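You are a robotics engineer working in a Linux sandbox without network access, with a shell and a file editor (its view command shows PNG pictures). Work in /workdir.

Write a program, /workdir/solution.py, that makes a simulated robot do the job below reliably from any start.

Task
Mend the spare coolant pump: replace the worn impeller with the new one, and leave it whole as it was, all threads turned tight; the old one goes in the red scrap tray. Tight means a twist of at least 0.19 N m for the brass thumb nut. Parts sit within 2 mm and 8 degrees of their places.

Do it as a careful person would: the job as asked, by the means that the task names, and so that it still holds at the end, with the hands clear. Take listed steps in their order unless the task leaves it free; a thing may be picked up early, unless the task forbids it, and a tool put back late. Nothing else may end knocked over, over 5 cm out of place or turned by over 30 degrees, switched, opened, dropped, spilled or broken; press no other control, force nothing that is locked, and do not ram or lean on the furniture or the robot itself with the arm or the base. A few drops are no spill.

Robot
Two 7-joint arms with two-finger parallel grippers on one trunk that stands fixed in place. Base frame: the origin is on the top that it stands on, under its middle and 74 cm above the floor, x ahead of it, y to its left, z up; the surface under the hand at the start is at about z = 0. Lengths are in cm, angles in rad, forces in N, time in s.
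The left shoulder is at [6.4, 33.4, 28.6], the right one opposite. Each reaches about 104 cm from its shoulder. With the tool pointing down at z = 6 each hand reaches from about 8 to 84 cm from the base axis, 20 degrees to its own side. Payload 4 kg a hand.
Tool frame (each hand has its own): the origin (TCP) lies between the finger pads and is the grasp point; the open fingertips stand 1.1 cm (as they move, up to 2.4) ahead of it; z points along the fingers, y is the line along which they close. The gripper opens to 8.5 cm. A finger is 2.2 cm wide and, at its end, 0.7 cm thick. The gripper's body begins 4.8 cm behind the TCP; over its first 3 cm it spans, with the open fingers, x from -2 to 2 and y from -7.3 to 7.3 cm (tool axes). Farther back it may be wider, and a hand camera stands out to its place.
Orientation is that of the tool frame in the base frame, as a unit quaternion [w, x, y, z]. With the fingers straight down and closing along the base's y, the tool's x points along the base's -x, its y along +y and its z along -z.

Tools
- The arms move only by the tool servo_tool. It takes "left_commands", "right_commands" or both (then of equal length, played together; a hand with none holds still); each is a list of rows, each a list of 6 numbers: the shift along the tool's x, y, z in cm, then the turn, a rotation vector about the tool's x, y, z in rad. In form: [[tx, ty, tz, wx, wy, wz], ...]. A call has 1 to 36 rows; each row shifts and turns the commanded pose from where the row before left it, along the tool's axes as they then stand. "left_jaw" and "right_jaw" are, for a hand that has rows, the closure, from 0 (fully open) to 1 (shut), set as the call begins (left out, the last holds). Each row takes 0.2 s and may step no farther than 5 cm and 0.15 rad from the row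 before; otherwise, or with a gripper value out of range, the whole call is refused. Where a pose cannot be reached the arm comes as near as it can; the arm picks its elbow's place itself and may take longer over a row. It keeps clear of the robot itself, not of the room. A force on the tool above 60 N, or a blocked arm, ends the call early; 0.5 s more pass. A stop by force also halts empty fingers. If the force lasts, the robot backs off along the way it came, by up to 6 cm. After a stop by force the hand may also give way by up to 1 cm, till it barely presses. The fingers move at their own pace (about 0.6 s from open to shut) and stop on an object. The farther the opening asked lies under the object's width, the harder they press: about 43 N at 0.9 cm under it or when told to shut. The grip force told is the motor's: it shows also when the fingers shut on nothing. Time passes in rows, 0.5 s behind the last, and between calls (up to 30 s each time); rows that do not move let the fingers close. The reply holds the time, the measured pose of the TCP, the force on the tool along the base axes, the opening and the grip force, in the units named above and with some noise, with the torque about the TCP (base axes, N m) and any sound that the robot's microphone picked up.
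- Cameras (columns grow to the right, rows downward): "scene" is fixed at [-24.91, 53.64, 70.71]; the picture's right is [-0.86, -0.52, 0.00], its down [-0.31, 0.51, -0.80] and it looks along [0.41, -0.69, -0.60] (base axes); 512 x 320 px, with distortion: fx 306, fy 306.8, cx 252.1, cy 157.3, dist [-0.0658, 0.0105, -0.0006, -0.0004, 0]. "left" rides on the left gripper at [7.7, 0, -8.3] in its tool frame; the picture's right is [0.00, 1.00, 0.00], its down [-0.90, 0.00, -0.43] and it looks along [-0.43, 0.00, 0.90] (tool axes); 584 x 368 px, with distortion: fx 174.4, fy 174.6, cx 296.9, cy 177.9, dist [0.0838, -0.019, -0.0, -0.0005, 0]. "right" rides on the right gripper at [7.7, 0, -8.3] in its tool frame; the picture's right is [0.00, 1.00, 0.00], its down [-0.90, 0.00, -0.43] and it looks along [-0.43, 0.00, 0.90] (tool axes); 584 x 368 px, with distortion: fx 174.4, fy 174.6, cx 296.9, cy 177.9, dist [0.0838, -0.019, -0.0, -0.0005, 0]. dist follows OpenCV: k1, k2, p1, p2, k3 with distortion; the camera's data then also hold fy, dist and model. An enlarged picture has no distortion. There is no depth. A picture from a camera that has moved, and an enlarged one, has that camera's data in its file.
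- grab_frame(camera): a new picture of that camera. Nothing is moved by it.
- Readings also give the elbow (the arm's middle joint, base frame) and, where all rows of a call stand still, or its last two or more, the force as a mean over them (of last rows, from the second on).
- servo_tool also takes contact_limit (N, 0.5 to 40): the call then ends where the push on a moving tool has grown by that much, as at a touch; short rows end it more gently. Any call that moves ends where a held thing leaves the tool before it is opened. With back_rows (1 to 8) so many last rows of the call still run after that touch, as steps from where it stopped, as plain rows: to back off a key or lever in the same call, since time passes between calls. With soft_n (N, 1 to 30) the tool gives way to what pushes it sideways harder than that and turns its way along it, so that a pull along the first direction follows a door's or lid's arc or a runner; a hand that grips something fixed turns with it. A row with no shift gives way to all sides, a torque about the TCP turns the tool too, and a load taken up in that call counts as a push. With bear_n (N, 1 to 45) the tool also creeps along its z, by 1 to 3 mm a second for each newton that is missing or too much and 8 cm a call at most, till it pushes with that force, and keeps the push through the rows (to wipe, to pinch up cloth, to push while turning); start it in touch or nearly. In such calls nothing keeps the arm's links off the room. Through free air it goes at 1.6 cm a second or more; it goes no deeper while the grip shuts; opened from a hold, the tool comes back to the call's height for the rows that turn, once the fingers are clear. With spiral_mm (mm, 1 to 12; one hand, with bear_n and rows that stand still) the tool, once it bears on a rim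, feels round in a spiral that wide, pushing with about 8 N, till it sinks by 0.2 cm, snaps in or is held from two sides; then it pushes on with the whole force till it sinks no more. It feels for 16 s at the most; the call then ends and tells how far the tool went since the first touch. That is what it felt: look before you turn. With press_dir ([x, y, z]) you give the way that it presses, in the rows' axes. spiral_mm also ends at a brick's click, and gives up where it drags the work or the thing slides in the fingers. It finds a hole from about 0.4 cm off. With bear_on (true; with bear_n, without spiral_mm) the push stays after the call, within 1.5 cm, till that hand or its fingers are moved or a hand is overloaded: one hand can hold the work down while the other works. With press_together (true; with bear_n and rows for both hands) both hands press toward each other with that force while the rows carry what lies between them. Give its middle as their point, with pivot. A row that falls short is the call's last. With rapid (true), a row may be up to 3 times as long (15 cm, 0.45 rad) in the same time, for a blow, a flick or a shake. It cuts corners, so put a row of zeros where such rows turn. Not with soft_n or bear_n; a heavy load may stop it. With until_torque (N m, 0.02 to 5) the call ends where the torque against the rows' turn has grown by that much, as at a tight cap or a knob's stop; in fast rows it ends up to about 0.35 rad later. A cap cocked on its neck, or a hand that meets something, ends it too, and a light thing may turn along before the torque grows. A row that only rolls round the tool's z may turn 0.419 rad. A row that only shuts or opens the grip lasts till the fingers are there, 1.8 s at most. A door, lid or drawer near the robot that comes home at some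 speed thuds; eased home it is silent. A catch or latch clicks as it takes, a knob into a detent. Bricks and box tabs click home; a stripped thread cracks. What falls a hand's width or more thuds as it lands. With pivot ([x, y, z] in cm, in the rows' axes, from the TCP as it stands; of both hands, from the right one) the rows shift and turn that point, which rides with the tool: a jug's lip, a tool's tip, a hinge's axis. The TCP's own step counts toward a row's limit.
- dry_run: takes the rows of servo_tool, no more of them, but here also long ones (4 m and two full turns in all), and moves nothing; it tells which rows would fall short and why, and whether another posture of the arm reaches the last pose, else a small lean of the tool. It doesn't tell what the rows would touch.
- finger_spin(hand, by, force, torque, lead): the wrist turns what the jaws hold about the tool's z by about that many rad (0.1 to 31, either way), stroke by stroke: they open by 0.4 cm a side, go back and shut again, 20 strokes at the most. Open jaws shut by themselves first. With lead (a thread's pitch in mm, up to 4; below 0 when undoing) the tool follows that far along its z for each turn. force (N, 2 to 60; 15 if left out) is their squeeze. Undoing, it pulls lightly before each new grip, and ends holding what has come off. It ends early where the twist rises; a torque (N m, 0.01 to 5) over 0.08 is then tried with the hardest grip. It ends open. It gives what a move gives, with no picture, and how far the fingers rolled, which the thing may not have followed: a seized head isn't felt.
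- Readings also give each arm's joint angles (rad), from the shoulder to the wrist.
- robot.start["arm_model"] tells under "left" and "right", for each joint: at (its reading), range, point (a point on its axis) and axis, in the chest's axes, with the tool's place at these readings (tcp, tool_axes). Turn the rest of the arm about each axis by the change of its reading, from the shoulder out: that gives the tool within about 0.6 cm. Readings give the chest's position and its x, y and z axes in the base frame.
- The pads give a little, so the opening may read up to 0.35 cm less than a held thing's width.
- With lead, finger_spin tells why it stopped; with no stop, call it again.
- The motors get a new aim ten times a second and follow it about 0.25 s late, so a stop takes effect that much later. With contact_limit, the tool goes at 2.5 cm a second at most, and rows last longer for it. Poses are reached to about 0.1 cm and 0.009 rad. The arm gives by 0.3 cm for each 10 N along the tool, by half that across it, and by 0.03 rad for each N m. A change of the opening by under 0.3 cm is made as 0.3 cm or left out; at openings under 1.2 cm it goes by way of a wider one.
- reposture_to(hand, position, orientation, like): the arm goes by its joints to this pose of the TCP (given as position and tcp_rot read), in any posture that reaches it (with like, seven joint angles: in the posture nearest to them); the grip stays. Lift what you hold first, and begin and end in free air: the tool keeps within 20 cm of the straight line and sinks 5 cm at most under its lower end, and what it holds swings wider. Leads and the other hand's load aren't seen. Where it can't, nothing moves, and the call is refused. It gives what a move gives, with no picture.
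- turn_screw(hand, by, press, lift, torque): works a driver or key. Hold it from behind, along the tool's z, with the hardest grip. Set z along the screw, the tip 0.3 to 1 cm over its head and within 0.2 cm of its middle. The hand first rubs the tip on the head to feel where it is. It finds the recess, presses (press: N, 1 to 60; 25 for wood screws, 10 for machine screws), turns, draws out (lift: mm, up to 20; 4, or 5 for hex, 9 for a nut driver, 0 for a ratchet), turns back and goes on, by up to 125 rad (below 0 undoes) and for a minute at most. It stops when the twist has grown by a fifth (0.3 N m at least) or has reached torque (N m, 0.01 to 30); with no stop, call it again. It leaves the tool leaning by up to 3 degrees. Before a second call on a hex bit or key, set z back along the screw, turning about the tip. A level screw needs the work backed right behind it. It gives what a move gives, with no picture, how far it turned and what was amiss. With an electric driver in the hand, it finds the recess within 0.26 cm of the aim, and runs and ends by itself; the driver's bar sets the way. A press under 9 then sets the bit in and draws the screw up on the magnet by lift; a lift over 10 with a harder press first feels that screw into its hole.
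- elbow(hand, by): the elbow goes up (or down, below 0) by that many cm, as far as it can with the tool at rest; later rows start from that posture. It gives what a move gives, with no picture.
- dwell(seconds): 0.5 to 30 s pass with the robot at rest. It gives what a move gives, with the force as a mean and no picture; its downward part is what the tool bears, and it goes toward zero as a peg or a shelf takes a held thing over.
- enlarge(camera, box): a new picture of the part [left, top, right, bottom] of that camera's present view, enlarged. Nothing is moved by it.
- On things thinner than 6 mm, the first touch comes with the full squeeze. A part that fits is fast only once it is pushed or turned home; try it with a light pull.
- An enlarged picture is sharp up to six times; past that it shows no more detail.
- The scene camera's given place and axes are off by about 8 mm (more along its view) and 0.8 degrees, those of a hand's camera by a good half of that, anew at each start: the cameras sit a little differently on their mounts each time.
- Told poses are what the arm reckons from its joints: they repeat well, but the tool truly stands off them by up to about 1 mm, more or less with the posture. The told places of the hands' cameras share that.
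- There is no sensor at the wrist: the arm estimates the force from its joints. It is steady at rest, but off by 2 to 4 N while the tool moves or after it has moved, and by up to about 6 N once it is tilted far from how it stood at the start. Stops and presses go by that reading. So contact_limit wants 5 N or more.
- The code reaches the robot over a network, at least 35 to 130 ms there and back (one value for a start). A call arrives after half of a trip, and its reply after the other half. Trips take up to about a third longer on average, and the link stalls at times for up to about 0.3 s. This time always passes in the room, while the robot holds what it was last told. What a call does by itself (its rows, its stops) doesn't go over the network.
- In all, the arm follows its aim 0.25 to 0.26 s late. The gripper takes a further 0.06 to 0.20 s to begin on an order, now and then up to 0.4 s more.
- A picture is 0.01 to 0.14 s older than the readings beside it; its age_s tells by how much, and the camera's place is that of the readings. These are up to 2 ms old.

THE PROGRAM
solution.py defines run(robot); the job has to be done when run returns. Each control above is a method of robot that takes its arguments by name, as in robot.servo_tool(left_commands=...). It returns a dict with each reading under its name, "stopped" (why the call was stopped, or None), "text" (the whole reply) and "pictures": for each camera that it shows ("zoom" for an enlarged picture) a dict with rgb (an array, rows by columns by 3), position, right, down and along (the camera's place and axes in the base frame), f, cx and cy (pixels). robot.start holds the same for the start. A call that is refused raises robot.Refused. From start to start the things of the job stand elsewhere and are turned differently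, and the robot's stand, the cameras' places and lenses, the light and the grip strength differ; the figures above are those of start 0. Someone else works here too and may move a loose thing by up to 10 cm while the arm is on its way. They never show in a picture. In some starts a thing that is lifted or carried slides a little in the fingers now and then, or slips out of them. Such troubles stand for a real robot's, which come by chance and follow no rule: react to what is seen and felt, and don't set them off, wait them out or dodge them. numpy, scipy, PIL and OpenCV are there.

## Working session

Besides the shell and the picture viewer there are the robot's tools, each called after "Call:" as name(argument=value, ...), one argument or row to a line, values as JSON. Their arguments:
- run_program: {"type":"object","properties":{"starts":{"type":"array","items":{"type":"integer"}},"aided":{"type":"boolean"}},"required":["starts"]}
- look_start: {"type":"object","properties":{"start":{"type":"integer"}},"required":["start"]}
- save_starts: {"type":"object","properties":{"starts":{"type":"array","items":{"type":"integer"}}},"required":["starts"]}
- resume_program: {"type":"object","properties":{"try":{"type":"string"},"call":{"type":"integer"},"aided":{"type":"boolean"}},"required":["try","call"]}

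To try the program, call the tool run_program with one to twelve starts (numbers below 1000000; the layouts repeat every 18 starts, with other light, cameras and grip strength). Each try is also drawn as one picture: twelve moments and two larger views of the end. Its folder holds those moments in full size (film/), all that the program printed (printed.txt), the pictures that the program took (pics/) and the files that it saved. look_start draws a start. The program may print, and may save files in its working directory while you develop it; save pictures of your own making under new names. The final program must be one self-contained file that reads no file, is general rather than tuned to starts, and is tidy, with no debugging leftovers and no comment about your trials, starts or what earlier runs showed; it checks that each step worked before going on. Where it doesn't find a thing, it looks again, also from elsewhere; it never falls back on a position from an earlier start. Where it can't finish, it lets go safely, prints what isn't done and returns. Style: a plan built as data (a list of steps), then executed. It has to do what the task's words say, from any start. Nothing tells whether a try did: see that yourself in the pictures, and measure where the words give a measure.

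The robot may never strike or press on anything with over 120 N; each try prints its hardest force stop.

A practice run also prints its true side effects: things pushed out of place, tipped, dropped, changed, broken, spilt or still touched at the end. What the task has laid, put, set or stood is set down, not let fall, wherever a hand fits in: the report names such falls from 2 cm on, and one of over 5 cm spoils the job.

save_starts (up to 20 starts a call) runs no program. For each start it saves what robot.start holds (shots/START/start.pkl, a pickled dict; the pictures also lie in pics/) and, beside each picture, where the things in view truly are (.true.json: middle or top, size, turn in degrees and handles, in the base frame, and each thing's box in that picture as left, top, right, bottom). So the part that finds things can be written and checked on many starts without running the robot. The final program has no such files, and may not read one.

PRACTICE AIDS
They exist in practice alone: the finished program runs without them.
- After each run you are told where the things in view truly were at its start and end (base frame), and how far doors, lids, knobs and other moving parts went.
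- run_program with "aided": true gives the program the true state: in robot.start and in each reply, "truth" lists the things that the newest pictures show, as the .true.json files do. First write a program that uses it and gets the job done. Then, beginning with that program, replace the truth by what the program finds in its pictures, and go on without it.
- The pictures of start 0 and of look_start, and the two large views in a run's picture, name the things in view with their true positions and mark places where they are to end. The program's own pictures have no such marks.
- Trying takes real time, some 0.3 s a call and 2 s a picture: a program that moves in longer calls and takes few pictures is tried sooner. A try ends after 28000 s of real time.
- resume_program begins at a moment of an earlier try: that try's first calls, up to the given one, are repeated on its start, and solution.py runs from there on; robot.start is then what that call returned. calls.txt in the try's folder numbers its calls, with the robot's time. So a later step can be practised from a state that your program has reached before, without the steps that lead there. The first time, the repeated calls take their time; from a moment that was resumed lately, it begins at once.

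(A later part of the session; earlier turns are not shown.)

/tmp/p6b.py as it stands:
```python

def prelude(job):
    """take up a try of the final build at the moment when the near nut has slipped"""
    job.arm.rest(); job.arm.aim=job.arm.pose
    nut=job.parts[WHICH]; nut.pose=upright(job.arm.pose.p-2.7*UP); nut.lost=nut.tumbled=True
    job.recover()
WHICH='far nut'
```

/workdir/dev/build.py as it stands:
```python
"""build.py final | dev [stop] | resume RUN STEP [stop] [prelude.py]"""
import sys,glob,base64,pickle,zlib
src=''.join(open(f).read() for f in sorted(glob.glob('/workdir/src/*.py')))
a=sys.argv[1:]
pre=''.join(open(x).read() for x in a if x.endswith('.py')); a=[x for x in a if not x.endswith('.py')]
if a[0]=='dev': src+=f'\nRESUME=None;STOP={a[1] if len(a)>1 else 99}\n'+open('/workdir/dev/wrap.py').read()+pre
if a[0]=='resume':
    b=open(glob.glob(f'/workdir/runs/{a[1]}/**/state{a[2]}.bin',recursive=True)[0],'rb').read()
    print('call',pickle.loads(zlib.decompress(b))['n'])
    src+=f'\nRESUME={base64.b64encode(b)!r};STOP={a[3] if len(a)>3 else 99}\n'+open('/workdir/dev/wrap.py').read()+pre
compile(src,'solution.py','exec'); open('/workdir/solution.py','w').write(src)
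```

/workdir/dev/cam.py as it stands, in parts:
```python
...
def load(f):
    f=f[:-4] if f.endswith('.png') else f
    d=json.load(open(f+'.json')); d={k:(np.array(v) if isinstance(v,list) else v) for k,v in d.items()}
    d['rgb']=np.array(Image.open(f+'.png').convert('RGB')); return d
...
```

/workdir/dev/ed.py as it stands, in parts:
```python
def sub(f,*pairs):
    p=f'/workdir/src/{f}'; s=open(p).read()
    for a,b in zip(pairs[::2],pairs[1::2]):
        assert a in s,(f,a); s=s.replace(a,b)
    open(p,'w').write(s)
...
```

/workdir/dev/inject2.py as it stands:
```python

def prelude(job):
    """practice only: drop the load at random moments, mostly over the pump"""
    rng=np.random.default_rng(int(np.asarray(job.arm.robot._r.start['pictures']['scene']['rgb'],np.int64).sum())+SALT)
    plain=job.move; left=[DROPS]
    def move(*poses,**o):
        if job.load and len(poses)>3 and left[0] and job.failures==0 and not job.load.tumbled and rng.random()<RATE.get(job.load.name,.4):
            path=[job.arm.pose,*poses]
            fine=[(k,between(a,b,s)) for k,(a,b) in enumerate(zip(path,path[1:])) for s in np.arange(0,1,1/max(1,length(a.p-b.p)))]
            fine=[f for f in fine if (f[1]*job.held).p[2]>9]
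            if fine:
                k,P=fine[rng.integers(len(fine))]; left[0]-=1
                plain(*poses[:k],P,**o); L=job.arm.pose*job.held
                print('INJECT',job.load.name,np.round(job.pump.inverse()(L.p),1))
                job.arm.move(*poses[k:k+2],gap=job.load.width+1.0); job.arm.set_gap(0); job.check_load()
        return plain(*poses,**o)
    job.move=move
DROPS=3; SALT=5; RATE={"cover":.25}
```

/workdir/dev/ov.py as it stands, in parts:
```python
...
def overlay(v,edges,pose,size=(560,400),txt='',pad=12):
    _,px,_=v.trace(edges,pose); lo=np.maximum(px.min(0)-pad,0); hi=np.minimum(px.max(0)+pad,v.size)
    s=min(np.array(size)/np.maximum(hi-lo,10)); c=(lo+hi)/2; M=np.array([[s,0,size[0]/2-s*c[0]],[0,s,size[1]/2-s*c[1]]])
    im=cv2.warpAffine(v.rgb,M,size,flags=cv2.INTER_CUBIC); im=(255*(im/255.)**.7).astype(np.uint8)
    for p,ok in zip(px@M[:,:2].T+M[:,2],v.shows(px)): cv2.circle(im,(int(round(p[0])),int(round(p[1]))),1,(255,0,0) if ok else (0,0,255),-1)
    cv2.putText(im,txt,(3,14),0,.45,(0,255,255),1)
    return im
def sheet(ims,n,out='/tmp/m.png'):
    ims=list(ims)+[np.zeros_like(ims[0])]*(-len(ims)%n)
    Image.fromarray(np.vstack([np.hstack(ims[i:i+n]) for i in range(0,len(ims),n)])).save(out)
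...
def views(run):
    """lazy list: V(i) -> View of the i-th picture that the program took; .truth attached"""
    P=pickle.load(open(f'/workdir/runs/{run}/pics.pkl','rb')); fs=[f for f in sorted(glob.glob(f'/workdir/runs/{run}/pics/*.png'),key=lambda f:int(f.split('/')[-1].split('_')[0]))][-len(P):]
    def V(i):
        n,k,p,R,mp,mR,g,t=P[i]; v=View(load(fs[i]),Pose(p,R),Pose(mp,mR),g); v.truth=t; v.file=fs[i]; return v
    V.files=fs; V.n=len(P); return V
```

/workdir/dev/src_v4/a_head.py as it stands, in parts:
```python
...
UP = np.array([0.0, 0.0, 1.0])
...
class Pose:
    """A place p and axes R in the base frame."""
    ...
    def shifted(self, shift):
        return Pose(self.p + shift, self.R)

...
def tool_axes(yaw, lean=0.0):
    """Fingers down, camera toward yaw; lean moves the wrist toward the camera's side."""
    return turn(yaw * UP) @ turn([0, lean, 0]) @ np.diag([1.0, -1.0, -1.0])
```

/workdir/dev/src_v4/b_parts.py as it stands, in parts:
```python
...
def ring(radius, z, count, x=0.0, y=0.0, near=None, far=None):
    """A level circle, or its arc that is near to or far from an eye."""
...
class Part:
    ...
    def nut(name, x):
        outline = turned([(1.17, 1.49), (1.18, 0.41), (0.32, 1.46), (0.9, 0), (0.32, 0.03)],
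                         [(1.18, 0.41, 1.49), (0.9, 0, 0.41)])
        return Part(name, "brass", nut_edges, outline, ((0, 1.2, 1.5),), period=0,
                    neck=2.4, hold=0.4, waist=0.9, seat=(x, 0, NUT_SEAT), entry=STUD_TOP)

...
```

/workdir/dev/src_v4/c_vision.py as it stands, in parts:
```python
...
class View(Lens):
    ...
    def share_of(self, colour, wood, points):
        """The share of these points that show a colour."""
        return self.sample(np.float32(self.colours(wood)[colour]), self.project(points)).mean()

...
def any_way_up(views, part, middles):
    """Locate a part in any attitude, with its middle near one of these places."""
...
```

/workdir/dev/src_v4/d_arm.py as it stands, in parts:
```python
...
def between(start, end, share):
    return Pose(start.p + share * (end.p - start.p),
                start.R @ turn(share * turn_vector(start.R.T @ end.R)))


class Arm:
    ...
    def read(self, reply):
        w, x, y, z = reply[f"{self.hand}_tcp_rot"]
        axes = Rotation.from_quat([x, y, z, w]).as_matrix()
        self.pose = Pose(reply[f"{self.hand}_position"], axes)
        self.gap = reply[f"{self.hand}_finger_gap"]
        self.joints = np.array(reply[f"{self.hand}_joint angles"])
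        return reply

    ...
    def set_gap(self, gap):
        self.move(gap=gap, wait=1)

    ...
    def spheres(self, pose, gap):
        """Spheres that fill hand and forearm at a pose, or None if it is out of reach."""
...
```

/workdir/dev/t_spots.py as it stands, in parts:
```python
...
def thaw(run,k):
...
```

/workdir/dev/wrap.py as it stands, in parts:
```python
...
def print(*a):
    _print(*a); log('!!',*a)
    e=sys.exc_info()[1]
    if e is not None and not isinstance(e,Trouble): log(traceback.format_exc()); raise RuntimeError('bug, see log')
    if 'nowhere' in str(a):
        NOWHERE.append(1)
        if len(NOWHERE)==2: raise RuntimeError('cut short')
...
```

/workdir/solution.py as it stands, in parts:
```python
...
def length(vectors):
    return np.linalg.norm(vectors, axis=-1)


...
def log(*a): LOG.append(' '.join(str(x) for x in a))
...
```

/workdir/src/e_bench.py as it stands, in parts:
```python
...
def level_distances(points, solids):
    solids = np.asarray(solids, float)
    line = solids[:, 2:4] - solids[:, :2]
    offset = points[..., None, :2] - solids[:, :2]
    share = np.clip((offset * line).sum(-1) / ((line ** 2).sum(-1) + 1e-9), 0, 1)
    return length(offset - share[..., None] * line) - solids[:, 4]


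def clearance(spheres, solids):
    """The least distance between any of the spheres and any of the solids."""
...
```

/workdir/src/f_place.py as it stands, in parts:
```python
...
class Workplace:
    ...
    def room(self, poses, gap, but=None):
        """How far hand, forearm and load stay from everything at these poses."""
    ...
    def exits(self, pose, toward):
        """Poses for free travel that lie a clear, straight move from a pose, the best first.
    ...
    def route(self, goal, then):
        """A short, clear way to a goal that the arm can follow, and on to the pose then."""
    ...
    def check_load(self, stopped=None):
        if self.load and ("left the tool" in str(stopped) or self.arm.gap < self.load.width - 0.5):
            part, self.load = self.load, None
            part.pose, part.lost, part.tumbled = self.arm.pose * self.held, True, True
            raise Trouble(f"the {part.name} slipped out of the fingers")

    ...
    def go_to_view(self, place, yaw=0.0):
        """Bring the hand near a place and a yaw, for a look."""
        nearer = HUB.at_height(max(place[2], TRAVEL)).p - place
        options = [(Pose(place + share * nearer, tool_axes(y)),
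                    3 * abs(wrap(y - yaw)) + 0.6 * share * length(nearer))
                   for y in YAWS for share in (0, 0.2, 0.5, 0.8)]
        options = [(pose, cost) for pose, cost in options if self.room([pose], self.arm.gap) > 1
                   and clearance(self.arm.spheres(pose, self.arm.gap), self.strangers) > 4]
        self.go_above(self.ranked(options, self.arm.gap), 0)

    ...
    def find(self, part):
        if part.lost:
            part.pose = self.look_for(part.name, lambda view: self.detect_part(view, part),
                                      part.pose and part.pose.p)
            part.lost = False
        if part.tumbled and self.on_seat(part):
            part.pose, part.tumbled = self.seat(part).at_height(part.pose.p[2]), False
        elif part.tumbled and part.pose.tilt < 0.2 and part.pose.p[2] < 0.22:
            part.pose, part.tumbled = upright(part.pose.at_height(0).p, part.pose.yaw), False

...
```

```bash
cd /workdir; cp dev/final_v4.py solution.py; grep -v "enlarge" runs/046_start3/log.txt | sed 's/  */ /g; s/ servo//; s/F \[[^]]*\]//' | cut -c1-140 | sed -n 10,50p
```

```text
 examine far nut [ 1.01 -17.03 0.5 ] -> [ 1.18 -17.21 0.84] t177 b-41 true [([21.0, 0.0, 0.8], 72.0, 0), ([1.1, -17.2, 0.8], 148.0, 180)]
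 #100 t329.0 l 21 [ 0.6 -17.87 6.81] y-131.7 t37.3  g 3.67 0 e44 
 #101 t331.4 l 9 [ 0.61 -17.96 2.82] y-131.7 t37.3  g 3.67 0 e42 
 #102 t332.7 l 1 [ 0.6 -17.95 2.82] y-131.5 t37.7  g 2.5 46 e42 
 #103 t334.0 l 3 [ 0.6 -17.93 3.85] y-131.5 t37.7  g 2.5 46 e42 
 carry far nut 61 (7,-10,3) (-5,-9,20) (-12,7,20) (-10,16,20) (-10,16,6) rows 26
 #105 t349.7 l 36 [27.92 -0.09 17.12] y-12.1 t37.7  g 2.5 46 e59 
 #106 t351.4 l 5 [27.86 -0.1 7.54] y-12.1 t37.7  g 2.5 45 e55 
 #107 grab_frame pic4
 #108 t357.2 l 26 [27.89 -0.12 2.82] y-12.2 t37.7  g 2.5 46 e52 ['stopped in row 25 (left hand): the force on the tool changed by as much as
 #109 t358.3 l 1 [27.89 -0.12 2.81] y-12.2 t37.7  g 3.74 0 e52 
 #110 t359.5 l 3 [27.91 -0.09 6.82] y-12.2 t37.5  g 3.74 0 e54 
 #112 t363.0 l 12 [26.99 -0.03 26.99] y0.2 t0.2  g 3.74 0 e69 
 #113 grab_frame pic5
 any 1 far nut [27.15 0.07 2.11] t177 sup 0.82
 #117 t368.1 l 7 [21.39 -0.01 18.66] y-29.9 t0.2  g 3.74 0 e69 
 #121 t372.9 l 13 [21.42 -0.03 18.69] y-105.1 t0.2  g 3.74 0 e69 
 any 2 far nut [26.9 0.08 0.97] t174 sup 0.83
 examine far nut [26.92 0.17 0.5 ] -> [26.9 0.08 0.97] t174 b71 true [([21.0, 0.0, 0.8], 72.0, 0), ([26.9, 0.0, 0.8], -93.0, 180)]
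 #125 t390.1 l 20 [27.99 -0.02 6.79] y-3.8 t45.2  g 3.74 0 e52 
 #126 t392.6 l 9 [27.97 -0.01 2.81] y-4.0 t45.0  g 3.74 0 e49 
 #127 t393.8 l 1 [27.97 -0.01 2.8 ] y-4.0 t45.0  g 2.42 46 e49 
 #128 t395.1 l 3 [27.91 -0.01 3.85] y-4.0 t45.0  g 2.42 46 e50 
 carry far nut 39 (-10,16,3) (-10,16,16) (-6,19,20) (4,25,6) rows 17
 #130 t405.9 l 36 [30.33 -3.42 20.85] y-109.5 t40.4  g 2.42 46 e68 
 #131 t408.6 l 10 [ 37.05 -13.55 7.09] y-126.3 t43.3  g 2.42 46 e53 
 #132 grab_frame pic9
 #133 t414.3 l 26 [ 37.01 -13.57 2.45] y-126.2 t43.4  g 2.42 46 e50 ['stopped in row 24 (left hand): the force on the tool changed by as muc
 #134 t415.4 l 1 [ 37.01 -13.58 2.45] y-126.2 t43.2  g 3.71 0 e50 
 #135 t416.7 l 3 [ 36.92 -13.53 6.45] y-126.2 t43.3  g 3.71 0 e53 
 #137 t422.3 l 23 [ 33.09 -11.44 26.92] y0.1 t0.2  g 3.71 0 e62 
 #138 grab_frame pic10
 any 1 far nut [ 35.77 -15.25 1.59] t89 sup 0.68
 #142 t429.9 l 19 [ 36.32 -14.37 26.9 ] y-120.1 t0.3  g 3.71 0 e62 
 #143 grab_frame pic12
 any 1 far nut [ 35.88 -15.11 0.94] t90 sup 0.75
 #147 t435.2 l 8 [36.32 3.64 26.96] y-89.8 t0.2  g 3.71 0 e68 
 #148 grab_frame pic14
 any 1 far nut [ 35.83 -14.83 2.09] t91 sup 0.65
 #152 t440.4 l 8 [ 33. -15.5 26.98] y-89.8 t0.1  g 3.71 0 e62 
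 #153 grab_frame pic16
```

```bash
cd /workdir; grep -A8 "#138 " runs/046_start3/log.txt | cut -c1-200; cat > /tmp/r4.py <<'E'
exec(open('/workdir/dev/t_spots.py').read().split("if __name__")[0])
job=thaw('045_start3',5); nut=job.parts['far nut']; V=views('046_start3'); ims=[]
for i in (11,13,15):
    v=V(i); pose,s=any_way_up([v],nut,np.array([[35.7,-15.3,1.2]]))
    body=pose(ring(0.7*nut.breadth,0.4,24)[:,:3]); print(s,v.share_of('brass',job.bench.wood,body))
    ims.append(overlay(v,nut.outline,pose,(400,300),'',40))
sheet(ims,3)
E
python3 /tmp/r4.py
```

```text
  #138 grab_frame pic10
  #140 enlarge pic11
    any 1 far nut [ 35.77 -15.25   1.59] t89 sup 0.68
  #142 t429.9 servo l 19 [ 36.32 -14.37  26.9 ] y-120.1 t0.3 F [-2.4  3.   0. ] g 3.71 0 e62 
  #143 grab_frame pic12
  #145 enlarge pic13
    any 1 far nut [ 35.88 -15.11   0.94] t90 sup 0.75
  #147 t435.2 servo l 8 [36.32  3.64 26.96] y-89.8 t0.2 F [-2.4 -0.5 -1.8] g 3.71 0 e68 
  #148 grab_frame pic14
0.6758130381411839 1.0
0.7333333333333333 1.0
0.5944529851848595 0.6666667
```

View /tmp/m.png

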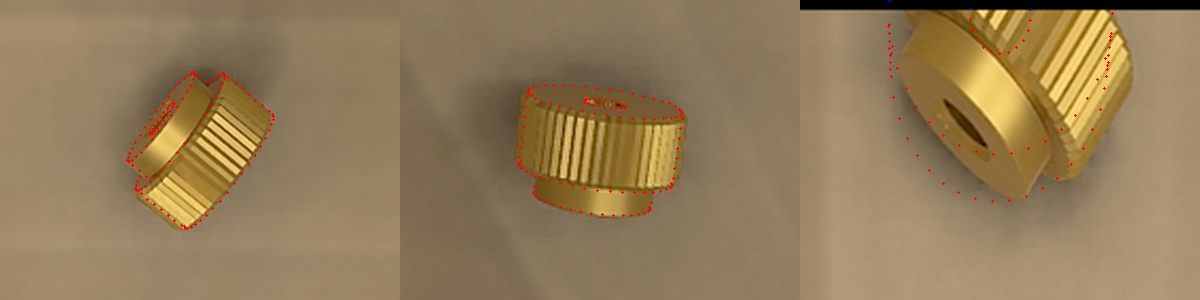

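```bash
cd /workdir; cat > /tmp/r5.py <<'E'
exec(open('/workdir/dev/t_spots.py').read().split("if __name__")[0])
job=thaw('045_start3',5); job.parts['far nut'].lost=True; A=job.arm
A.pose=Pose([33.09,-11.44,26.92],tool_axes(0)); A.gap=3.71; A.can_follow=lambda p:len(p)
def go(poses,above,gap=None):
    print('goals',len(poses))
    for pose in poses[:4]:
        goal=pose.shifted(above*UP); S=job.exits(A.pose,goal); E=job.exits(goal,A.pose); print(goal.p,len(S),len(E),bool(job.route(goal,pose)))
job.go_above=go; job.go_to_view(np.array([35.7,-15.3,9.5]),0)
print(np.array(job.strangers)[:,[0,1,4,5]][np.argsort(level_distances(np.array([35.7,-15.3,0]),job.strangers))[:6]])
for sh in (0,.2,.5,.8,1):
    p=np.array([35.7,-15.3,9.5]); p=p+sh*(np.array([20,0,21])-p); P=Pose(p,tool_axes(0)); print(p,job.room([P],3.7),A.spheres(P,3.7) is not None and clearance(A.spheres(P,3.7),job.strangers))
E
python3 /tmp/r5.py; grep -n "HOOK\|Trace" runs/046_start3/log.txt | head -3;  grep "dry" runs/046_start3/log.txt | head
```

```text
goals 0
[[ 36.    -27.      6.     27.   ]
 [ 34.    -27.      6.     27.   ]
 [ 36.    -29.      7.5    27.   ]
 [ 32.    -27.      6.     27.   ]
 [ 38.    -27.      5.5    27.   ]
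 [ 26.    -11.      4.098  20.492]]
[ 35.7 -15.3   9.5] -0.8932869451571146 -0.8932869451571146
[ 32.56 -12.24  11.8 ] -1.3922485351562486 -1.3922485351562486
[27.85 -7.65 15.25] -3.9484497070312488 -3.9484497070312488
[23.14 -3.06 18.7 ] -0.2561914528450915 -0.2561914528450915
[20.  0. 21.] 4.631062598722897 4.631062598722897
```

```bash
cd /workdir; cmp solution.py dev/final_v4.py && echo "solution.py = final_v4"; cat > /tmp/r6.py <<'E'
exec(open('/workdir/dev/t_spots.py').read().split("if __name__")[0])
from scipy.cluster.hierarchy import fclusterdata
for f in sorted(glob.glob('/workdir/runs/0[34][589]_*/state4.bin')):
    run=f.split('/')[-2]
    if run[:3] not in ('038','039','045'): continue
    job=thaw(run,4); S=np.array(job.strangers); imp=job.parts['new impeller'].pose.p; out=[]
    if len(S)>1:
        lab=fclusterdata(S[:,:2],7,'distance')
        for k in set(lab):
            c=S[lab==k]; out.append('(%.0f,%.0f)x%d%s'%(*c[:,:2].mean(0),len(c),' IMP' if length(c[:,:2]-imp[:2]).min()<4 else ''))
    print(run[:3],run[9:],int(run[9:])%18,*out)
E
python3 /tmp/r6.py
```

```text
solution.py = final_v4
038 112 4 (35,-41)x36
038 113 5 (23,57)x48 (39,-30)x55
038 114 6 (-23,20)x7 (8,-58)x27
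038 115 7 (-24,22)x2 (7,-59)x30
038 116 8
038 117 9 (29,-40)x75
038 118 10 (-17,18)x29 (8,-58)x48
038 119 11 (-16,18)x35 (6,-63)x31
038 120 12 (-19,19)x33 (10,-53)x48
038 121 13 (-17,18)x32 (9,-57)x39
038 122 14 (7,-64)x37 (-20,15)x46 (14,69)x3
038 123 15 (10,-55)x34 (-14,20)x21
039 115 7 (7,-59)x30 (-24,21)x1
039 116 8
039 122 14 (7,-64)x37 (-20,15)x46 (15,69)x3
039 130 4 (22,59)x43 (35,-37)x42
039 131 5 (38,-29)x51
039 132 6 (-24,19)x3 (7,-59)x22
039 133 7 (-24,20)x2 (7,-59)x29
039 134 8
039 135 9 (29,-41)x85
039 136 10 (-18,19)x31 (10,-56)x43
039 137 11 (8,-63)x42 (-14,18)x39 (16,69)x3 (4,69)x1
039 138 12 (-19,18)x34 (12,-52)x41
045 0 0 (36,-39)x25
045 1 1 (-20,20)x16 (8,-58)x47
045 10 10 (-18,19)x27 (10,-56)x38
045 11 11 (9,-62)x26 (-14,19)x35
045 14 14 (9,-62)x27 (-19,15)x41 (14,69)x5
045 17 17 (-14,18)x38 (9,-63)x22
045 2 2 (6,-64)x34 (-15,21)x6 (16,69)x3 (6,69)x1 (-4,69)x1
045 3 3 (32,-42)x66 (26,-11)x1 IMP
045 4 4 (12,59)x44 (35,-40)x37
045 6 6 (-23,20)x6 (7,-59)x30
045 7 7 (-24,19)x3 (8,-58)x26
045 9 9 (30,-39)x74
```

```bash
cd /workdir; python3 - <<'E'
exec(open('/workdir/dev/ed.py').read())
sub('f_place.py','''                                      part.pose and part.pose.p)
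            part.lost = False
''','''                                      part.pose and part.pose.p)
            part.lost = False
            self.strangers = [thing for thing in self.strangers
                              if length(thing[:2] - part.pose.p[:2]) > part.radius + 1.5]
''','for share in (0, 0.2, 0.5, 0.8)]','for share in (0, 0.2, 0.5, 0.8, 1)]')
E
python3 dev/build.py resume 045_start3 5 6 /tmp/p6b.py; cat >> /tmp/p6b.py <<'E'
_prelude=prelude
def prelude(job):
    imp=job.parts['new impeller']; job.strangers=[t for t in job.strangers if length(t[:2]-imp.pose.p[:2])>imp.radius+1.5]
    _prelude(job)
E
python3 dev/build.py resume 045_start3 5 6 /tmp/p6b.py
```

```text
call 82
call 82
```

Call:
resume_program(
  try="045_start3",
  call=117,
  aided=true,
)

```text
start 3: the program ran to its end; ended at 525 s after 112 calls; force stops 0; side effects: none; picture: runs/047_start3/film.png
truly, at the start (base frame, cm): new impeller middle [25.8, -10.8, 1.3], turned 50.0 degrees; pump cover middle [11.2, -10.0, 12.7], turned -90.0 degrees; brass thumb nut middle [11.2, -4.2, 12.5], turned -90.0 degrees; brass thumb nut middle [11.2, -15.8, 12.5], turned -90.0 degrees; red scrap tray top [21.3, 13.5, 0.4], turned -96.0 degrees; leaflet middle [32.9, -43.3, 13.3], turned -88.0 degrees
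truly, at the end (base frame, cm): new impeller middle [25.8, -10.8, 1.3], turned 50.0 degrees; pump cover middle [11.2, -10.0, 12.7], turned -90.0 degrees; brass thumb nut middle [21.0, 0.0, 0.8], turned 72.0 degrees; brass thumb nut middle [45.0, -7.5, 0.8], turned 174.0 degrees; red scrap tray top [21.3, 13.5, 0.4], turned -96.0 degrees; red scrap tray middle [21.3, 13.5, 1.5], turned -96.0 degrees; leaflet middle [32.9, -43.3, 13.3], turned -88.0 degrees; small blue bin middle [52.2, 36.0, 5.0], turned -86.0 degrees
done
```

```bash
cd /workdir; cp -r src dev/src_v5; python3 - <<'E'
s=open('/workdir/dev/inject2.py').read()
s=s.replace("job.arm.move(*poses[k:k+2],gap=job.load.width+1.0)","Q=poses[min(k+1,len(poses)-1)] if length(poses[k].p-P.p)<2 else poses[k]; job.arm.move(between(P,Q,min(1,3/(length(Q.p-P.p)+1e-6))),step=1.6,gap=job.load.width+1.0)").replace("; job.arm.set_gap(0); job.check_load()","; job.check_load('left the tool')").replace('SALT=5','SALT=9').replace('DROPS=3','DROPS=4')
open('/workdir/dev/inject3.py','w').write(s)
E
python3 dev/lint.py; python3 dev/build.py dev 15 dev/inject3.py
```

```text
unused []
strainer_edges {'eye'}
pump_outline {'eye'}
tray_edges {'eye'}
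undefined {'trouble'}
```

Call:
run_program(
  starts=[5,8,12,13,15,16,21,24,25,27,28,44],
  aided=true,
)

```text
start 5: the program ran to its end; ended at 1267 s after 1434 calls; force stops 0; side effects: none; picture: runs/048_start5/film.png
truly, at the start (base frame, cm): new impeller middle [18.1, -29.4, 1.3], turned -167.0 degrees; pump cover middle [11.2, -10.0, 12.7], turned -90.0 degrees; brass thumb nut middle [11.2, -4.2, 12.5], turned -90.0 degrees; brass thumb nut middle [11.2, -15.8, 12.5], turned -90.0 degrees; red scrap tray top [6.9, 17.8, 0.4], turned -95.0 degrees; leaflet middle [42.7, -35.4, 13.3], turned -72.0 degrees
truly, at the end (base frame, cm): pump cover middle [11.2, -10.1, 12.7], turned -90.0 degrees; brass thumb nut middle [13.3, 0.6, 0.8], turned 39.0 degrees; brass thumb nut middle [21.2, -31.3, 0.8], turned -122.0 degrees; worn impeller middle [7.2, 17.5, 1.7], turned -150.0 degrees; red scrap tray top [6.9, 17.8, 0.4], turned -95.0 degrees; leaflet middle [42.7, -35.4, 13.3], turned -72.0 degrees
INJECT near nut [-10.1   1.6  12.8]
unscrew the near nut: the near nut slipped out of the fingers
INJECT cap [-8.3  4.5 13.6]
pull off the shaft cap: the cap slipped out of the fingers
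pull off the shaft cap: the fingers did not close on the cap
INJECT far nut [ 9.5  3.2 12. ]
screw the far nut tight: the far nut slipped out of the fingers
screw the far nut tight: the far nut is nowhere to be seen
screw the far nut tight: the far nut is nowhere to be seen
DEV STOP cut short

start 8: the program ran to its end; ended at 844 s after 404 calls; force stops 0; side effects: none; picture: runs/048_start8/film.png
truly, at the start (base frame, cm): new impeller middle [20.1, -30.5, 1.3], turned 54.0 degrees; pump cover middle [11.2, -10.0, 12.7], turned -90.0 degrees; brass thumb nut middle [11.2, -4.2, 12.5], turned -90.0 degrees; brass thumb nut middle [11.2, -15.8, 12.5], turned -90.0 degrees; red scrap tray top [7.5, 16.4, 0.4], turned -74.0 degrees; leaflet middle [50.1, -21.3, 13.3], turned -88.0 degrees
truly, at the end (base frame, cm): pump cover middle [11.2, -10.0, 12.7], turned -90.0 degrees; brass thumb nut middle [11.2, -4.2, 12.4], turned 14.0 degrees; brass thumb nut middle [11.2, -15.8, 12.4], turned 21.0 degrees; worn impeller middle [8.1, 16.8, 1.7], turned -180.0 degrees; red scrap tray top [7.5, 16.4, 0.4], turned -74.0 degrees; red scrap tray middle [7.5, 16.4, 1.5], turned -74.0 degrees; leaflet middle [50.1, -21.3, 13.3], turned -88.0 degrees
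INJECT near nut [-10.4   3.7  11.2]
unscrew the near nut: the near nut slipped out of the fingers
INJECT far nut [ 9.3  2.6 12.7]
screw the far nut tight: the far nut slipped out of the fingers
done

start 12: the program ran to its end; ended at 720 s after 340 calls; force stops 0; side effects: worn impeller was dropped, not set down; picture: runs/048_start12/film.png
truly, at the start (base frame, cm): new impeller middle [23.4, 55.1, 1.3], turned 110.0 degrees; pump cover middle [13.8, 20.0, 12.7], turned 90.0 degrees; brass thumb nut middle [13.8, 14.2, 12.5], turned 90.0 degrees; red scrap tray top [18.7, -5.3, 0.4], turned 61.0 degrees; red scrap tray middle [18.7, -5.3, 1.5], turned 61.0 degrees
truly, at the end (base frame, cm): new impeller middle [23.4, 55.1, 1.3], turned 110.0 degrees; pump cover middle [25.5, 27.1, 1.8], turned 90.0 degrees; white shaft cap middle [4.4, 12.0, 0.7], turned -150.0 degrees; brass thumb nut middle [16.2, 11.1, 0.8], turned -147.0 degrees; brass thumb nut middle [24.1, 9.0, 0.8], turned 164.0 degrees; worn impeller middle [17.7, 6.5, 2.6], turned 54.0 degrees; red scrap tray top [18.7, -5.9, 0.4], turned 61.0 degrees; red scrap tray middle [18.7, -5.9, 1.5], turned 61.0 degrees
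INJECT near nut [-9.1 -2.2 14. ]
unscrew the near nut: the near nut slipped out of the fingers
unscrew the near nut: the fingers did not close on the near nut
INJECT worn impeller [-7.9 -1.6 14.4]
put the worn impeller in the scrap tray: the worn impeller slipped out of the fingers
put the worn impeller in the scrap tray: the worn impeller is nowhere to be seen
put the worn impeller in the scrap tray: the worn impeller is nowhere to be seen
DEV STOP cut short

start 13: the program ran to its end; ended at 615 s after 382 calls; force stops 0; side effects: none; picture: runs/048_start13/film.png
truly, at the start (base frame, cm): new impeller middle [22.9, 29.9, 1.3], turned 145.0 degrees; pump cover middle [13.8, 15.0, 12.7], turned 90.0 degrees; brass thumb nut middle [13.8, 9.2, 12.5], turned 90.0 degrees; brass thumb nut middle [13.8, 20.8, 12.5], turned 90.0 degrees; red scrap tray top [13.7, -11.6, 0.4], turned 88.0 degrees; red scrap tray middle [13.7, -11.6, 1.5], turned 88.0 degrees
truly, at the end (base frame, cm): new impeller middle [23.0, 30.1, 1.3], turned 142.0 degrees; pump cover middle [22.5, 6.1, 2.6], turned -33.0 degrees; white shaft cap middle [13.8, 15.0, 12.6], turned 90.0 degrees; brass thumb nut middle [15.1, 1.5, 0.8], turned 5.0 degrees; brass thumb nut middle [18.3, 28.5, 0.8], turned 69.0 degrees; worn impeller middle [13.8, 15.0, 10.6], turned 90.0 degrees; red scrap tray top [13.7, -11.6, 0.4], turned 88.0 degrees
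INJECT far nut [ 6.7 -4.9 14.4]
unscrew the far nut: the far nut slipped out of the fingers
INJECT cover [-2.1 -2.2 14.3]
lift off the cover: the cover slipped out of the fingers
lift off the cover: the cover is nowhere to be seen
lift off the cover: the cover is nowhere to be seen
DEV STOP cut short

start 15: the program ran to its end; ended at 515 s after 299 calls; force stops 0; side effects: none; picture: runs/048_start15/film.png
truly, at the start (base frame, cm): new impeller middle [22.6, 28.1, 1.3], turned 41.0 degrees; pump cover middle [13.8, 15.0, 12.7], turned 90.0 degrees; brass thumb nut middle [13.8, 9.2, 12.5], turned 90.0 degrees; brass thumb nut middle [13.8, 20.8, 12.5], turned 90.0 degrees; red scrap tray top [17.1, -10.3, 0.4], turned 112.0 degrees
truly, at the end (base frame, cm): new impeller middle [22.6, 28.1, 1.3], turned 41.0 degrees; pump cover middle [2.0, 9.9, 1.8], turned 148.0 degrees; white shaft cap middle [13.8, 15.0, 12.6], turned 90.0 degrees; brass thumb nut middle [23.9, 4.6, 0.8], turned 75.0 degrees; brass thumb nut middle [25.5, 19.5, 0.8], turned 88.0 degrees; worn impeller middle [13.8, 15.0, 10.6], turned 90.0 degrees; red scrap tray top [17.1, -10.3, 0.4], turned 112.0 degrees
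INJECT cover [-2.9  0.7 14.4]
lift off the cover: the cover slipped out of the fingers
lift off the cover: the cover is nowhere to be seen
lift off the cover: the cover is nowhere to be seen
DEV STOP cut short

start 16: the program ran to its end; ended at 1373 s after 2064 calls; force stops 0; side effects: none; picture: runs/048_start16/film.png
truly, at the start (base frame, cm): new impeller middle [23.4, 35.9, 1.3], turned 172.0 degrees; pump cover middle [13.8, 15.0, 12.7], turned 90.0 degrees; brass thumb nut middle [13.8, 9.2, 12.5], turned 90.0 degrees; brass thumb nut middle [13.8, 20.8, 12.5], turned 90.0 degrees; red scrap tray top [18.5, -9.6, 0.4], turned 62.0 degrees; red scrap tray middle [18.5, -9.6, 1.5], turned 62.0 degrees
truly, at the end (base frame, cm): new impeller middle [13.8, 15.0, 10.6], turned -90.0 degrees; pump cover middle [13.8, 15.1, 12.7], turned 90.0 degrees; brass thumb nut middle [22.6, 4.5, 0.8], turned 42.0 degrees; brass thumb nut middle [13.8, 20.8, 13.1], turned 118.0 degrees; worn impeller middle [22.0, -7.7, 1.7], turned 156.0 degrees; red scrap tray middle [18.6, -9.5, 1.5], turned 62.0 degrees; leaflet middle [-17.2, 44.3, 13.3], turned 70.0 degrees
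INJECT cap [ 2.6 -5.3 14.4]
pull off the shaft cap: the cap slipped out of the fingers
pull off the shaft cap: the fingers did not close on the cap
INJECT worn impeller [-5.9 -1.1 14.4]
put the worn impeller in the scrap tray: the worn impeller slipped out of the fingers
put the worn impeller in the scrap tray: the fingers did not close on the worn impeller
put the worn impeller in the scrap tray: the fingers did not close on the worn impeller
INJECT new impeller [  5.3 -10.5  10.5]
fit the new impeller: the new impeller slipped out of the fingers
screw the far nut tight: the arm finds no way there
screw the far nut tight: there is no room to turn the far nut
screw the far nut tight: there is no room to turn the far nut
screw the far nut tight: there is no room to turn the far nut
screw the far nut tight: there is no room to turn the far nut
screw the far nut tight: there is no room to turn the far nut
screw the far nut tight: there is no room to turn the far nut
screw the far nut tight: there is no room to turn the far nut
GAVE UP at 13

start 21: the program ran to its end; ended at 1131 s after 563 calls; force stops 0; side effects: none; picture: runs/048_start21/film.png
truly, at the start (base frame, cm): new impeller middle [25.8, -10.8, 1.3], turned 50.0 degrees; pump cover middle [11.2, -10.0, 12.7], turned -90.0 degrees; brass thumb nut middle [11.2, -4.2, 12.5], turned -90.0 degrees; brass thumb nut middle [11.2, -15.8, 12.5], turned -90.0 degrees; red scrap tray top [21.3, 13.5, 0.4], turned -96.0 degrees; leaflet middle [32.9, -43.3, 13.3], turned -88.0 degrees; small blue bin middle [52.2, 36.0, 5.0], turned -86.0 degrees
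truly, at the end (base frame, cm): new impeller middle [11.2, -10.0, 10.6], turned 0.0 degrees; pump cover middle [34.6, -1.5, 1.8], turned -90.0 degrees; brass thumb nut middle [18.1, 0.9, 0.8], turned 12.0 degrees; brass thumb nut middle [0.0, -18.1, 0.8], turned -78.0 degrees; worn impeller middle [20.7, 13.8, 1.7], turned -101.0 degrees; red scrap tray top [21.3, 13.5, 0.4], turned -96.0 degrees; red scrap tray middle [21.3, 13.5, 1.5], turned -96.0 degrees
INJECT cap [-6.   6.5 14.4]
pull off the shaft cap: the cap slipped out of the fingers
pull off the shaft cap: the cap slipped out of the fingers
INJECT worn impeller [-11.5   4.7  13.4]
put the worn impeller in the scrap tray: the worn impeller slipped out of the fingers
INJECT cap [ 0.9  6.8 14.4]
put on the shaft cap: the cap slipped out of the fingers
put on the shaft cap: the cap is nowhere to be seen
put on the shaft cap: the arm finds no way there
put on the shaft cap: the arm finds no way there
put on the shaft cap: the arm finds no way there
put on the shaft cap: the arm finds no way there
put on the shaft cap: the arm finds no way there
put on the shaft cap: the arm finds no way there
GAVE UP at 10

start 24: the program ran to its end; ended at 960 s after 647 calls; force stops 0; side effects: pump impeller on the floor; picture: runs/048_start24/film.png
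truly, at the start (base frame, cm): new impeller middle [19.4, 39.4, 1.3], turned -81.0 degrees; pump cover middle [8.8, 10.0, 12.7], turned 90.0 degrees; brass thumb nut middle [8.8, 4.2, 12.5], turned 90.0 degrees; brass thumb nut middle [8.8, 15.8, 12.5], turned 90.0 degrees; red scrap tray top [6.4, -15.1, 0.4], turned 101.0 degrees
truly, at the end (base frame, cm): new impeller middle [187.3, -12.4, -72.7], turned -71.0 degrees; pump cover middle [-3.0, 21.0, 1.8], turned 90.0 degrees; white shaft cap middle [19.4, 3.0, 0.7], turned 120.0 degrees; brass thumb nut middle [16.6, -3.0, 0.8], turned 40.0 degrees; brass thumb nut middle [18.1, 21.2, 0.8], turned 29.0 degrees; worn impeller middle [6.8, -15.1, 1.7], turned 150.0 degrees; red scrap tray top [6.4, -15.1, 0.4], turned 101.0 degrees
INJECT cap [-3.3 -5.  14.4]
pull off the shaft cap: the cap slipped out of the fingers
INJECT new impeller [ 1.4 -3.4 14.3]
fit the new impeller: the new impeller slipped out of the fingers
fit the new impeller: the new impeller slipped out of the fingers
fit the new impeller: the new impeller is nowhere to be seen
fit the new impeller: the new impeller is nowhere to be seen
DEV STOP cut short

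start 25: the program ran to its end; ended at 1109 s after 523 calls; force stops 0; side effects: none; picture: runs/048_start25/film.png
truly, at the start (base frame, cm): new impeller middle [16.5, -4.8, 1.3], turned -36.0 degrees; pump cover middle [8.8, 10.0, 12.7], turned 90.0 degrees; brass thumb nut middle [8.8, 4.2, 12.5], turned 90.0 degrees; brass thumb nut middle [8.8, 15.8, 12.5], turned 90.0 degrees; red scrap tray top [1.0, -16.2, 0.4], turned 59.0 degrees
truly, at the end (base frame, cm): new impeller middle [8.8, 10.0, 10.6], turned 180.0 degrees; pump cover middle [8.8, 10.1, 12.7], turned 90.0 degrees; white shaft cap middle [8.8, 10.0, 12.6], turned 89.0 degrees; brass thumb nut middle [8.8, 4.2, 12.4], turned 104.0 degrees; brass thumb nut middle [8.8, 15.8, 12.4], turned 0.0 degrees; worn impeller middle [0.7, -16.3, 1.7], turned -93.0 degrees; red scrap tray top [1.0, -16.3, 0.4], turned 59.0 degrees; red scrap tray middle [1.0, -16.3, 1.5], turned 59.0 degrees
INJECT near nut [-8.1 -7.3  9.6]
unscrew the near nut: the near nut slipped out of the fingers
INJECT worn impeller [-16.    5.3  14.7]
put the worn impeller in the scrap tray: the worn impeller slipped out of the fingers
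INJECT new impeller [-2.4 -1.4 14.4]
fit the new impeller: the new impeller slipped out of the fingers
fit the new impeller: the new impeller slipped out of the fingers
fit the new impeller: the new impeller slipped out of the fingers
put on the cover: the cover has shifted in the fingers
done

start 27: the program ran to its end; ended at 460 s after 241 calls; force stops 0; side effects: pump nut on the floor; picture: runs/048_start27/film.png
truly, at the start (base frame, cm): new impeller middle [7.5, -23.2, 1.3], turned 144.0 degrees; pump cover middle [11.2, -10.0, 12.7], turned -90.0 degrees; brass thumb nut middle [11.2, -4.2, 12.5], turned -90.0 degrees; brass thumb nut middle [11.2, -15.8, 12.5], turned -90.0 degrees; red scrap tray top [17.6, 15.3, 0.4], turned -111.0 degrees; leaflet middle [30.8, -41.3, 13.3], turned -99.0 degrees
truly, at the end (base frame, cm): new impeller middle [7.5, -23.2, 1.3], turned 144.0 degrees; pump cover middle [11.2, -10.0, 12.7], turned -90.0 degrees; brass thumb nut middle [11.2, -15.8, 12.5], turned -90.0 degrees; red scrap tray top [17.6, 15.3, 0.4], turned -111.0 degrees; leaflet middle [30.8, -41.3, 13.3], turned -99.0 degrees
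INJECT near nut [-8.6  1.1 14.4]
unscrew the near nut: the near nut slipped out of the fingers
unscrew the near nut: the near nut is nowhere to be seen
unscrew the near nut: the near nut is nowhere to be seen
DEV STOP cut short

start 28: the program ran to its end; ended at 950 s after 579 calls; force stops 0; side effects: pump cover on the floor; worn impeller was dropped, not set down; pump cover was dropped, not set down; pump impeller was dropped, not set down; picture: runs/048_start28/film.png
truly, at the start (base frame, cm): new impeller middle [17.7, 32.1, 1.3], turned 112.0 degrees; pump cover middle [13.8, 15.0, 12.7], turned 90.0 degrees; brass thumb nut middle [13.8, 9.2, 12.5], turned 90.0 degrees; brass thumb nut middle [13.8, 20.8, 12.5], turned 90.0 degrees; red scrap tray top [4.3, -16.3, 0.4], turned 78.0 degrees
truly, at the end (base frame, cm): new impeller middle [13.8, 15.0, 10.6], turned -90.0 degrees; white shaft cap middle [13.8, 15.0, 12.6], turned 54.0 degrees; brass thumb nut middle [24.0, -11.9, 0.8], turned 43.0 degrees; brass thumb nut middle [24.0, 25.4, 0.8], turned 89.0 degrees; worn impeller middle [5.6, -16.3, 1.7], turned 116.0 degrees; red scrap tray top [4.3, -16.3, 0.4], turned 78.0 degrees
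INJECT cap [-0.   0.  14.5]
pull off the shaft cap: the cap slipped out of the fingers
pull off the shaft cap: the cap slipped out of the fingers
pull off the shaft cap: the fingers did not close on the cap
INJECT worn impeller [-12.4   3.6  13.6]
put the worn impeller in the scrap tray: the worn impeller slipped out of the fingers
INJECT new impeller [ 7.6 -1.7 14.4]
fit the new impeller: the new impeller slipped out of the fingers
INJECT cover [-7.5 -3.2 14.3]
put on the cover: the cover slipped out of the fingers
put on the cover: the cover is nowhere to be seen
put on the cover: the cover is nowhere to be seen
DEV STOP cut short

start 44: the program ran to its end; ended at 850 s after 414 calls; force stops 0; side effects: none; picture: runs/048_start44/film.png
truly, at the start (base frame, cm): new impeller middle [20.1, -30.5, 1.3], turned 54.0 degrees; pump cover middle [11.2, -10.0, 12.7], turned -90.0 degrees; brass thumb nut middle [11.2, -4.2, 12.5], turned -90.0 degrees; brass thumb nut middle [11.2, -15.8, 12.5], turned -90.0 degrees; red scrap tray top [7.5, 16.4, 0.4], turned -74.0 degrees; leaflet middle [50.1, -21.3, 13.3], turned -88.0 degrees
truly, at the end (base frame, cm): new impeller middle [11.2, -10.0, 10.6], turned 0.0 degrees; pump cover middle [11.2, -10.0, 12.7], turned -90.0 degrees; white shaft cap middle [11.2, -10.0, 12.6], turned -103.0 degrees; brass thumb nut middle [11.2, -4.2, 12.4], turned -18.0 degrees; brass thumb nut middle [11.2, -15.8, 12.4], turned 21.0 degrees; worn impeller middle [7.9, 16.4, 1.7], turned -150.0 degrees; red scrap tray top [7.5, 16.4, 0.4], turned -74.0 degrees; red scrap tray middle [7.5, 16.4, 1.5], turned -74.0 degrees; leaflet middle [50.1, -21.3, 13.3], turned -88.0 degrees
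INJECT cover [ 0.2  1.1 14.3]
lift off the cover: the cover slipped out of the fingers
done
```

```bash
cd /workdir; cp dev/final_v4.py solution.py; cat > dev/l2.sh <<'E'
# l2.sh RUN PATTERN BEFORE AFTER: compact log excerpt; runs of dry lines are cut to the first
grep -v "enlarge\|grab_frame" /workdir/runs/$1/log.txt | sed 's/  */ /g; s/ servo//; s/F \[[^]]*\]//; s/dry \([0-9]*\) .*(row/dry \1 (row/' | awk '/ dry /{if(d++)next} !/ dry /{if(d>1)print "   (" d " dry)"; d=0} {print}' | grep -m1 -B$3 -A$4 "$2" | cut -c1-${W:-150}
E
chmod +x dev/l2.sh; dev/l2.sh 048_start16 'far nut tight: the arm finds' 16 10; grep " repos" runs/048_start16/log.txt | cut -c1-120; grep "^==" runs/048_start16/log.txt | cut -c1-90
```

```text
 inspect cover [13.79 15.04 10.9 ] y90.1 t0.0 true [([13.8, 15.1, 12.7], 90.0, 0)]
== step 13 screw the far nut tight at call 1330 t 1218.7 cpu 347
 #1331 dry 20 (row 17: the arm would meet the robot's body; short by 1.4 cm and 0.262 rad; another posture of the arm reaches the last pose)
   (84 dry)
 #1416 t1233.5 r 31 [19.99 0.1 36.07] y30.1 t0.3  g 5.16 0 e59 
 #1417 t1236.5 repos l 0 [37.07 48.62 72.23] y151.5 t40.9  g 8.53 0 e70 
 #1418 dry 13 (row 3: the arm would meet the robot's body; short by 1.9 cm and 0.035 rad; another posture of the arm reaches the last pose)
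   (52 dry)
 #1471 t1244.3 r 15 [22.54 26.94 6.73] y44.9 t0.4  g 3.77 0 e39 
 locate edges [22.58 26.98 0.04] y89.8 t0.0 sup 0.77 d [0. 0.05 0.04]
 inspect far nut [22.58 26.98 0. ] y89.8 t0.0 true [([22.6, 4.5, 0.8], 42.0, 0), ([22.6, 27.0, 0.8], 86.0, 0)]
 #1474 t1247.9 r 9 [22.6 26.95 2.76] y44.9 t0.3  g 3.77 0 e37 
 #1475 t1249.1 r 1 [22.6 26.95 2.76] y44.9 t0.3  g 2.49 46 e37 
 #1476 t1250.2 r 3 [22.56 27. 3.86] y44.9 t0.3  g 2.49 46 e37 
 #1477 dry 9 (row 2: joint 7 at its end (1 is at the shoulder); short by 1.7 cm and 0.105 rad; another posture of the arm reaches the last pose)
   (110 dry)
!! screw the far nut tight: the arm finds no way there
 #1587 t1260.0 r 3 [22.62 26.97 4.84] y44.9 t0.3  g 2.49 46 e38 
 carry far nut 6 (12,-9,2) (12,-9,5) (15,-9,5) rows 7
 #1589 t1264.2 r 8 [22.54 30.01 7.54] y74.9 t0.3  g 2.49 46 e39 
 #1591 t1270.2 r 26 [22.53 30. 2.77] y74.8 t0.3  g 2.49 46 e36 ['stopped in row 26 (right hand): the force on the tool changed by as much as was asked
 #1592 t1271.2 r 1 [22.53 30. 2.75] y74.8 t0.3  g 3.68 0 e36 
 #1593 t1272.3 r 3 [22.51 30. 6.82] y74.8 t0.3  g 3.68 0 e38 
 locate edges [22.56 29.98 0.03] y119.6 t0.0 sup 0.76 d [ 0.05 -0.03 0.03]
 inspect far nut [22.56 29.98 0. ] y119.6 t0.0 true [([22.6, 4.5, 0.8], 42.0, 0), ([22.6, 30.0, 0.8], 116.0, 0)]
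 #1596 dry 10 (row 5: joint 7 at its end (1 is at the shoulder); short by 0.1 cm and 0.105 rad; another posture of the arm reaches the last pose)
   (30 dry)
  #6 t13.7 repos l 0 [38.99 49.12 70.62] y152.5 t38.6 F [ 1.3 -0.6  0.6] g 8.53 0 e70 
  #985 t1142.6 repos l 0 [46.04 47.73 64.43] y153.0 t29.0 F [ 0.6 -1.2  0.1] g 8.53 0 e69 
  #1417 t1236.5 repos l 0 [37.07 48.62 72.23] y151.5 t40.9 F [-1.2 -2.2 -0.1] g 8.53 0 e70 
== step 0 find the pump at call 0 t 0 cpu 0
== step 1 find the scrap tray and what else is on the bench at call 6 t 13.7 cpu 3
== step 2 measure the pump's place at call 10 t 14.7 cpu 4
== step 3 find the new impeller at call 38 t 43.6 cpu 9
== step 4 unscrew the near nut at call 43 t 50.9 cpu 10
== step 5 unscrew the far nut at call 82 t 171.2 cpu 12
== step 6 lift off the cover at call 130 t 303.4 cpu 15
== step 7 pull off the shaft cap at call 145 t 327.1 cpu 17
== step 8 put the worn impeller in the scrap tray at call 242 t 516.3 cpu 106
== step 9 fit the new impeller at call 437 t 952.1 cpu 304
== step 10 put on the shaft cap at call 656 t 1080.3 cpu 331
== step 11 press the shaft cap home at call 740 t 1106.8 cpu 333
== step 12 put on the cover at call 802 t 1122.8 cpu 335
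== step 13 screw the far nut tight at call 1330 t 1218.7 cpu 347
```

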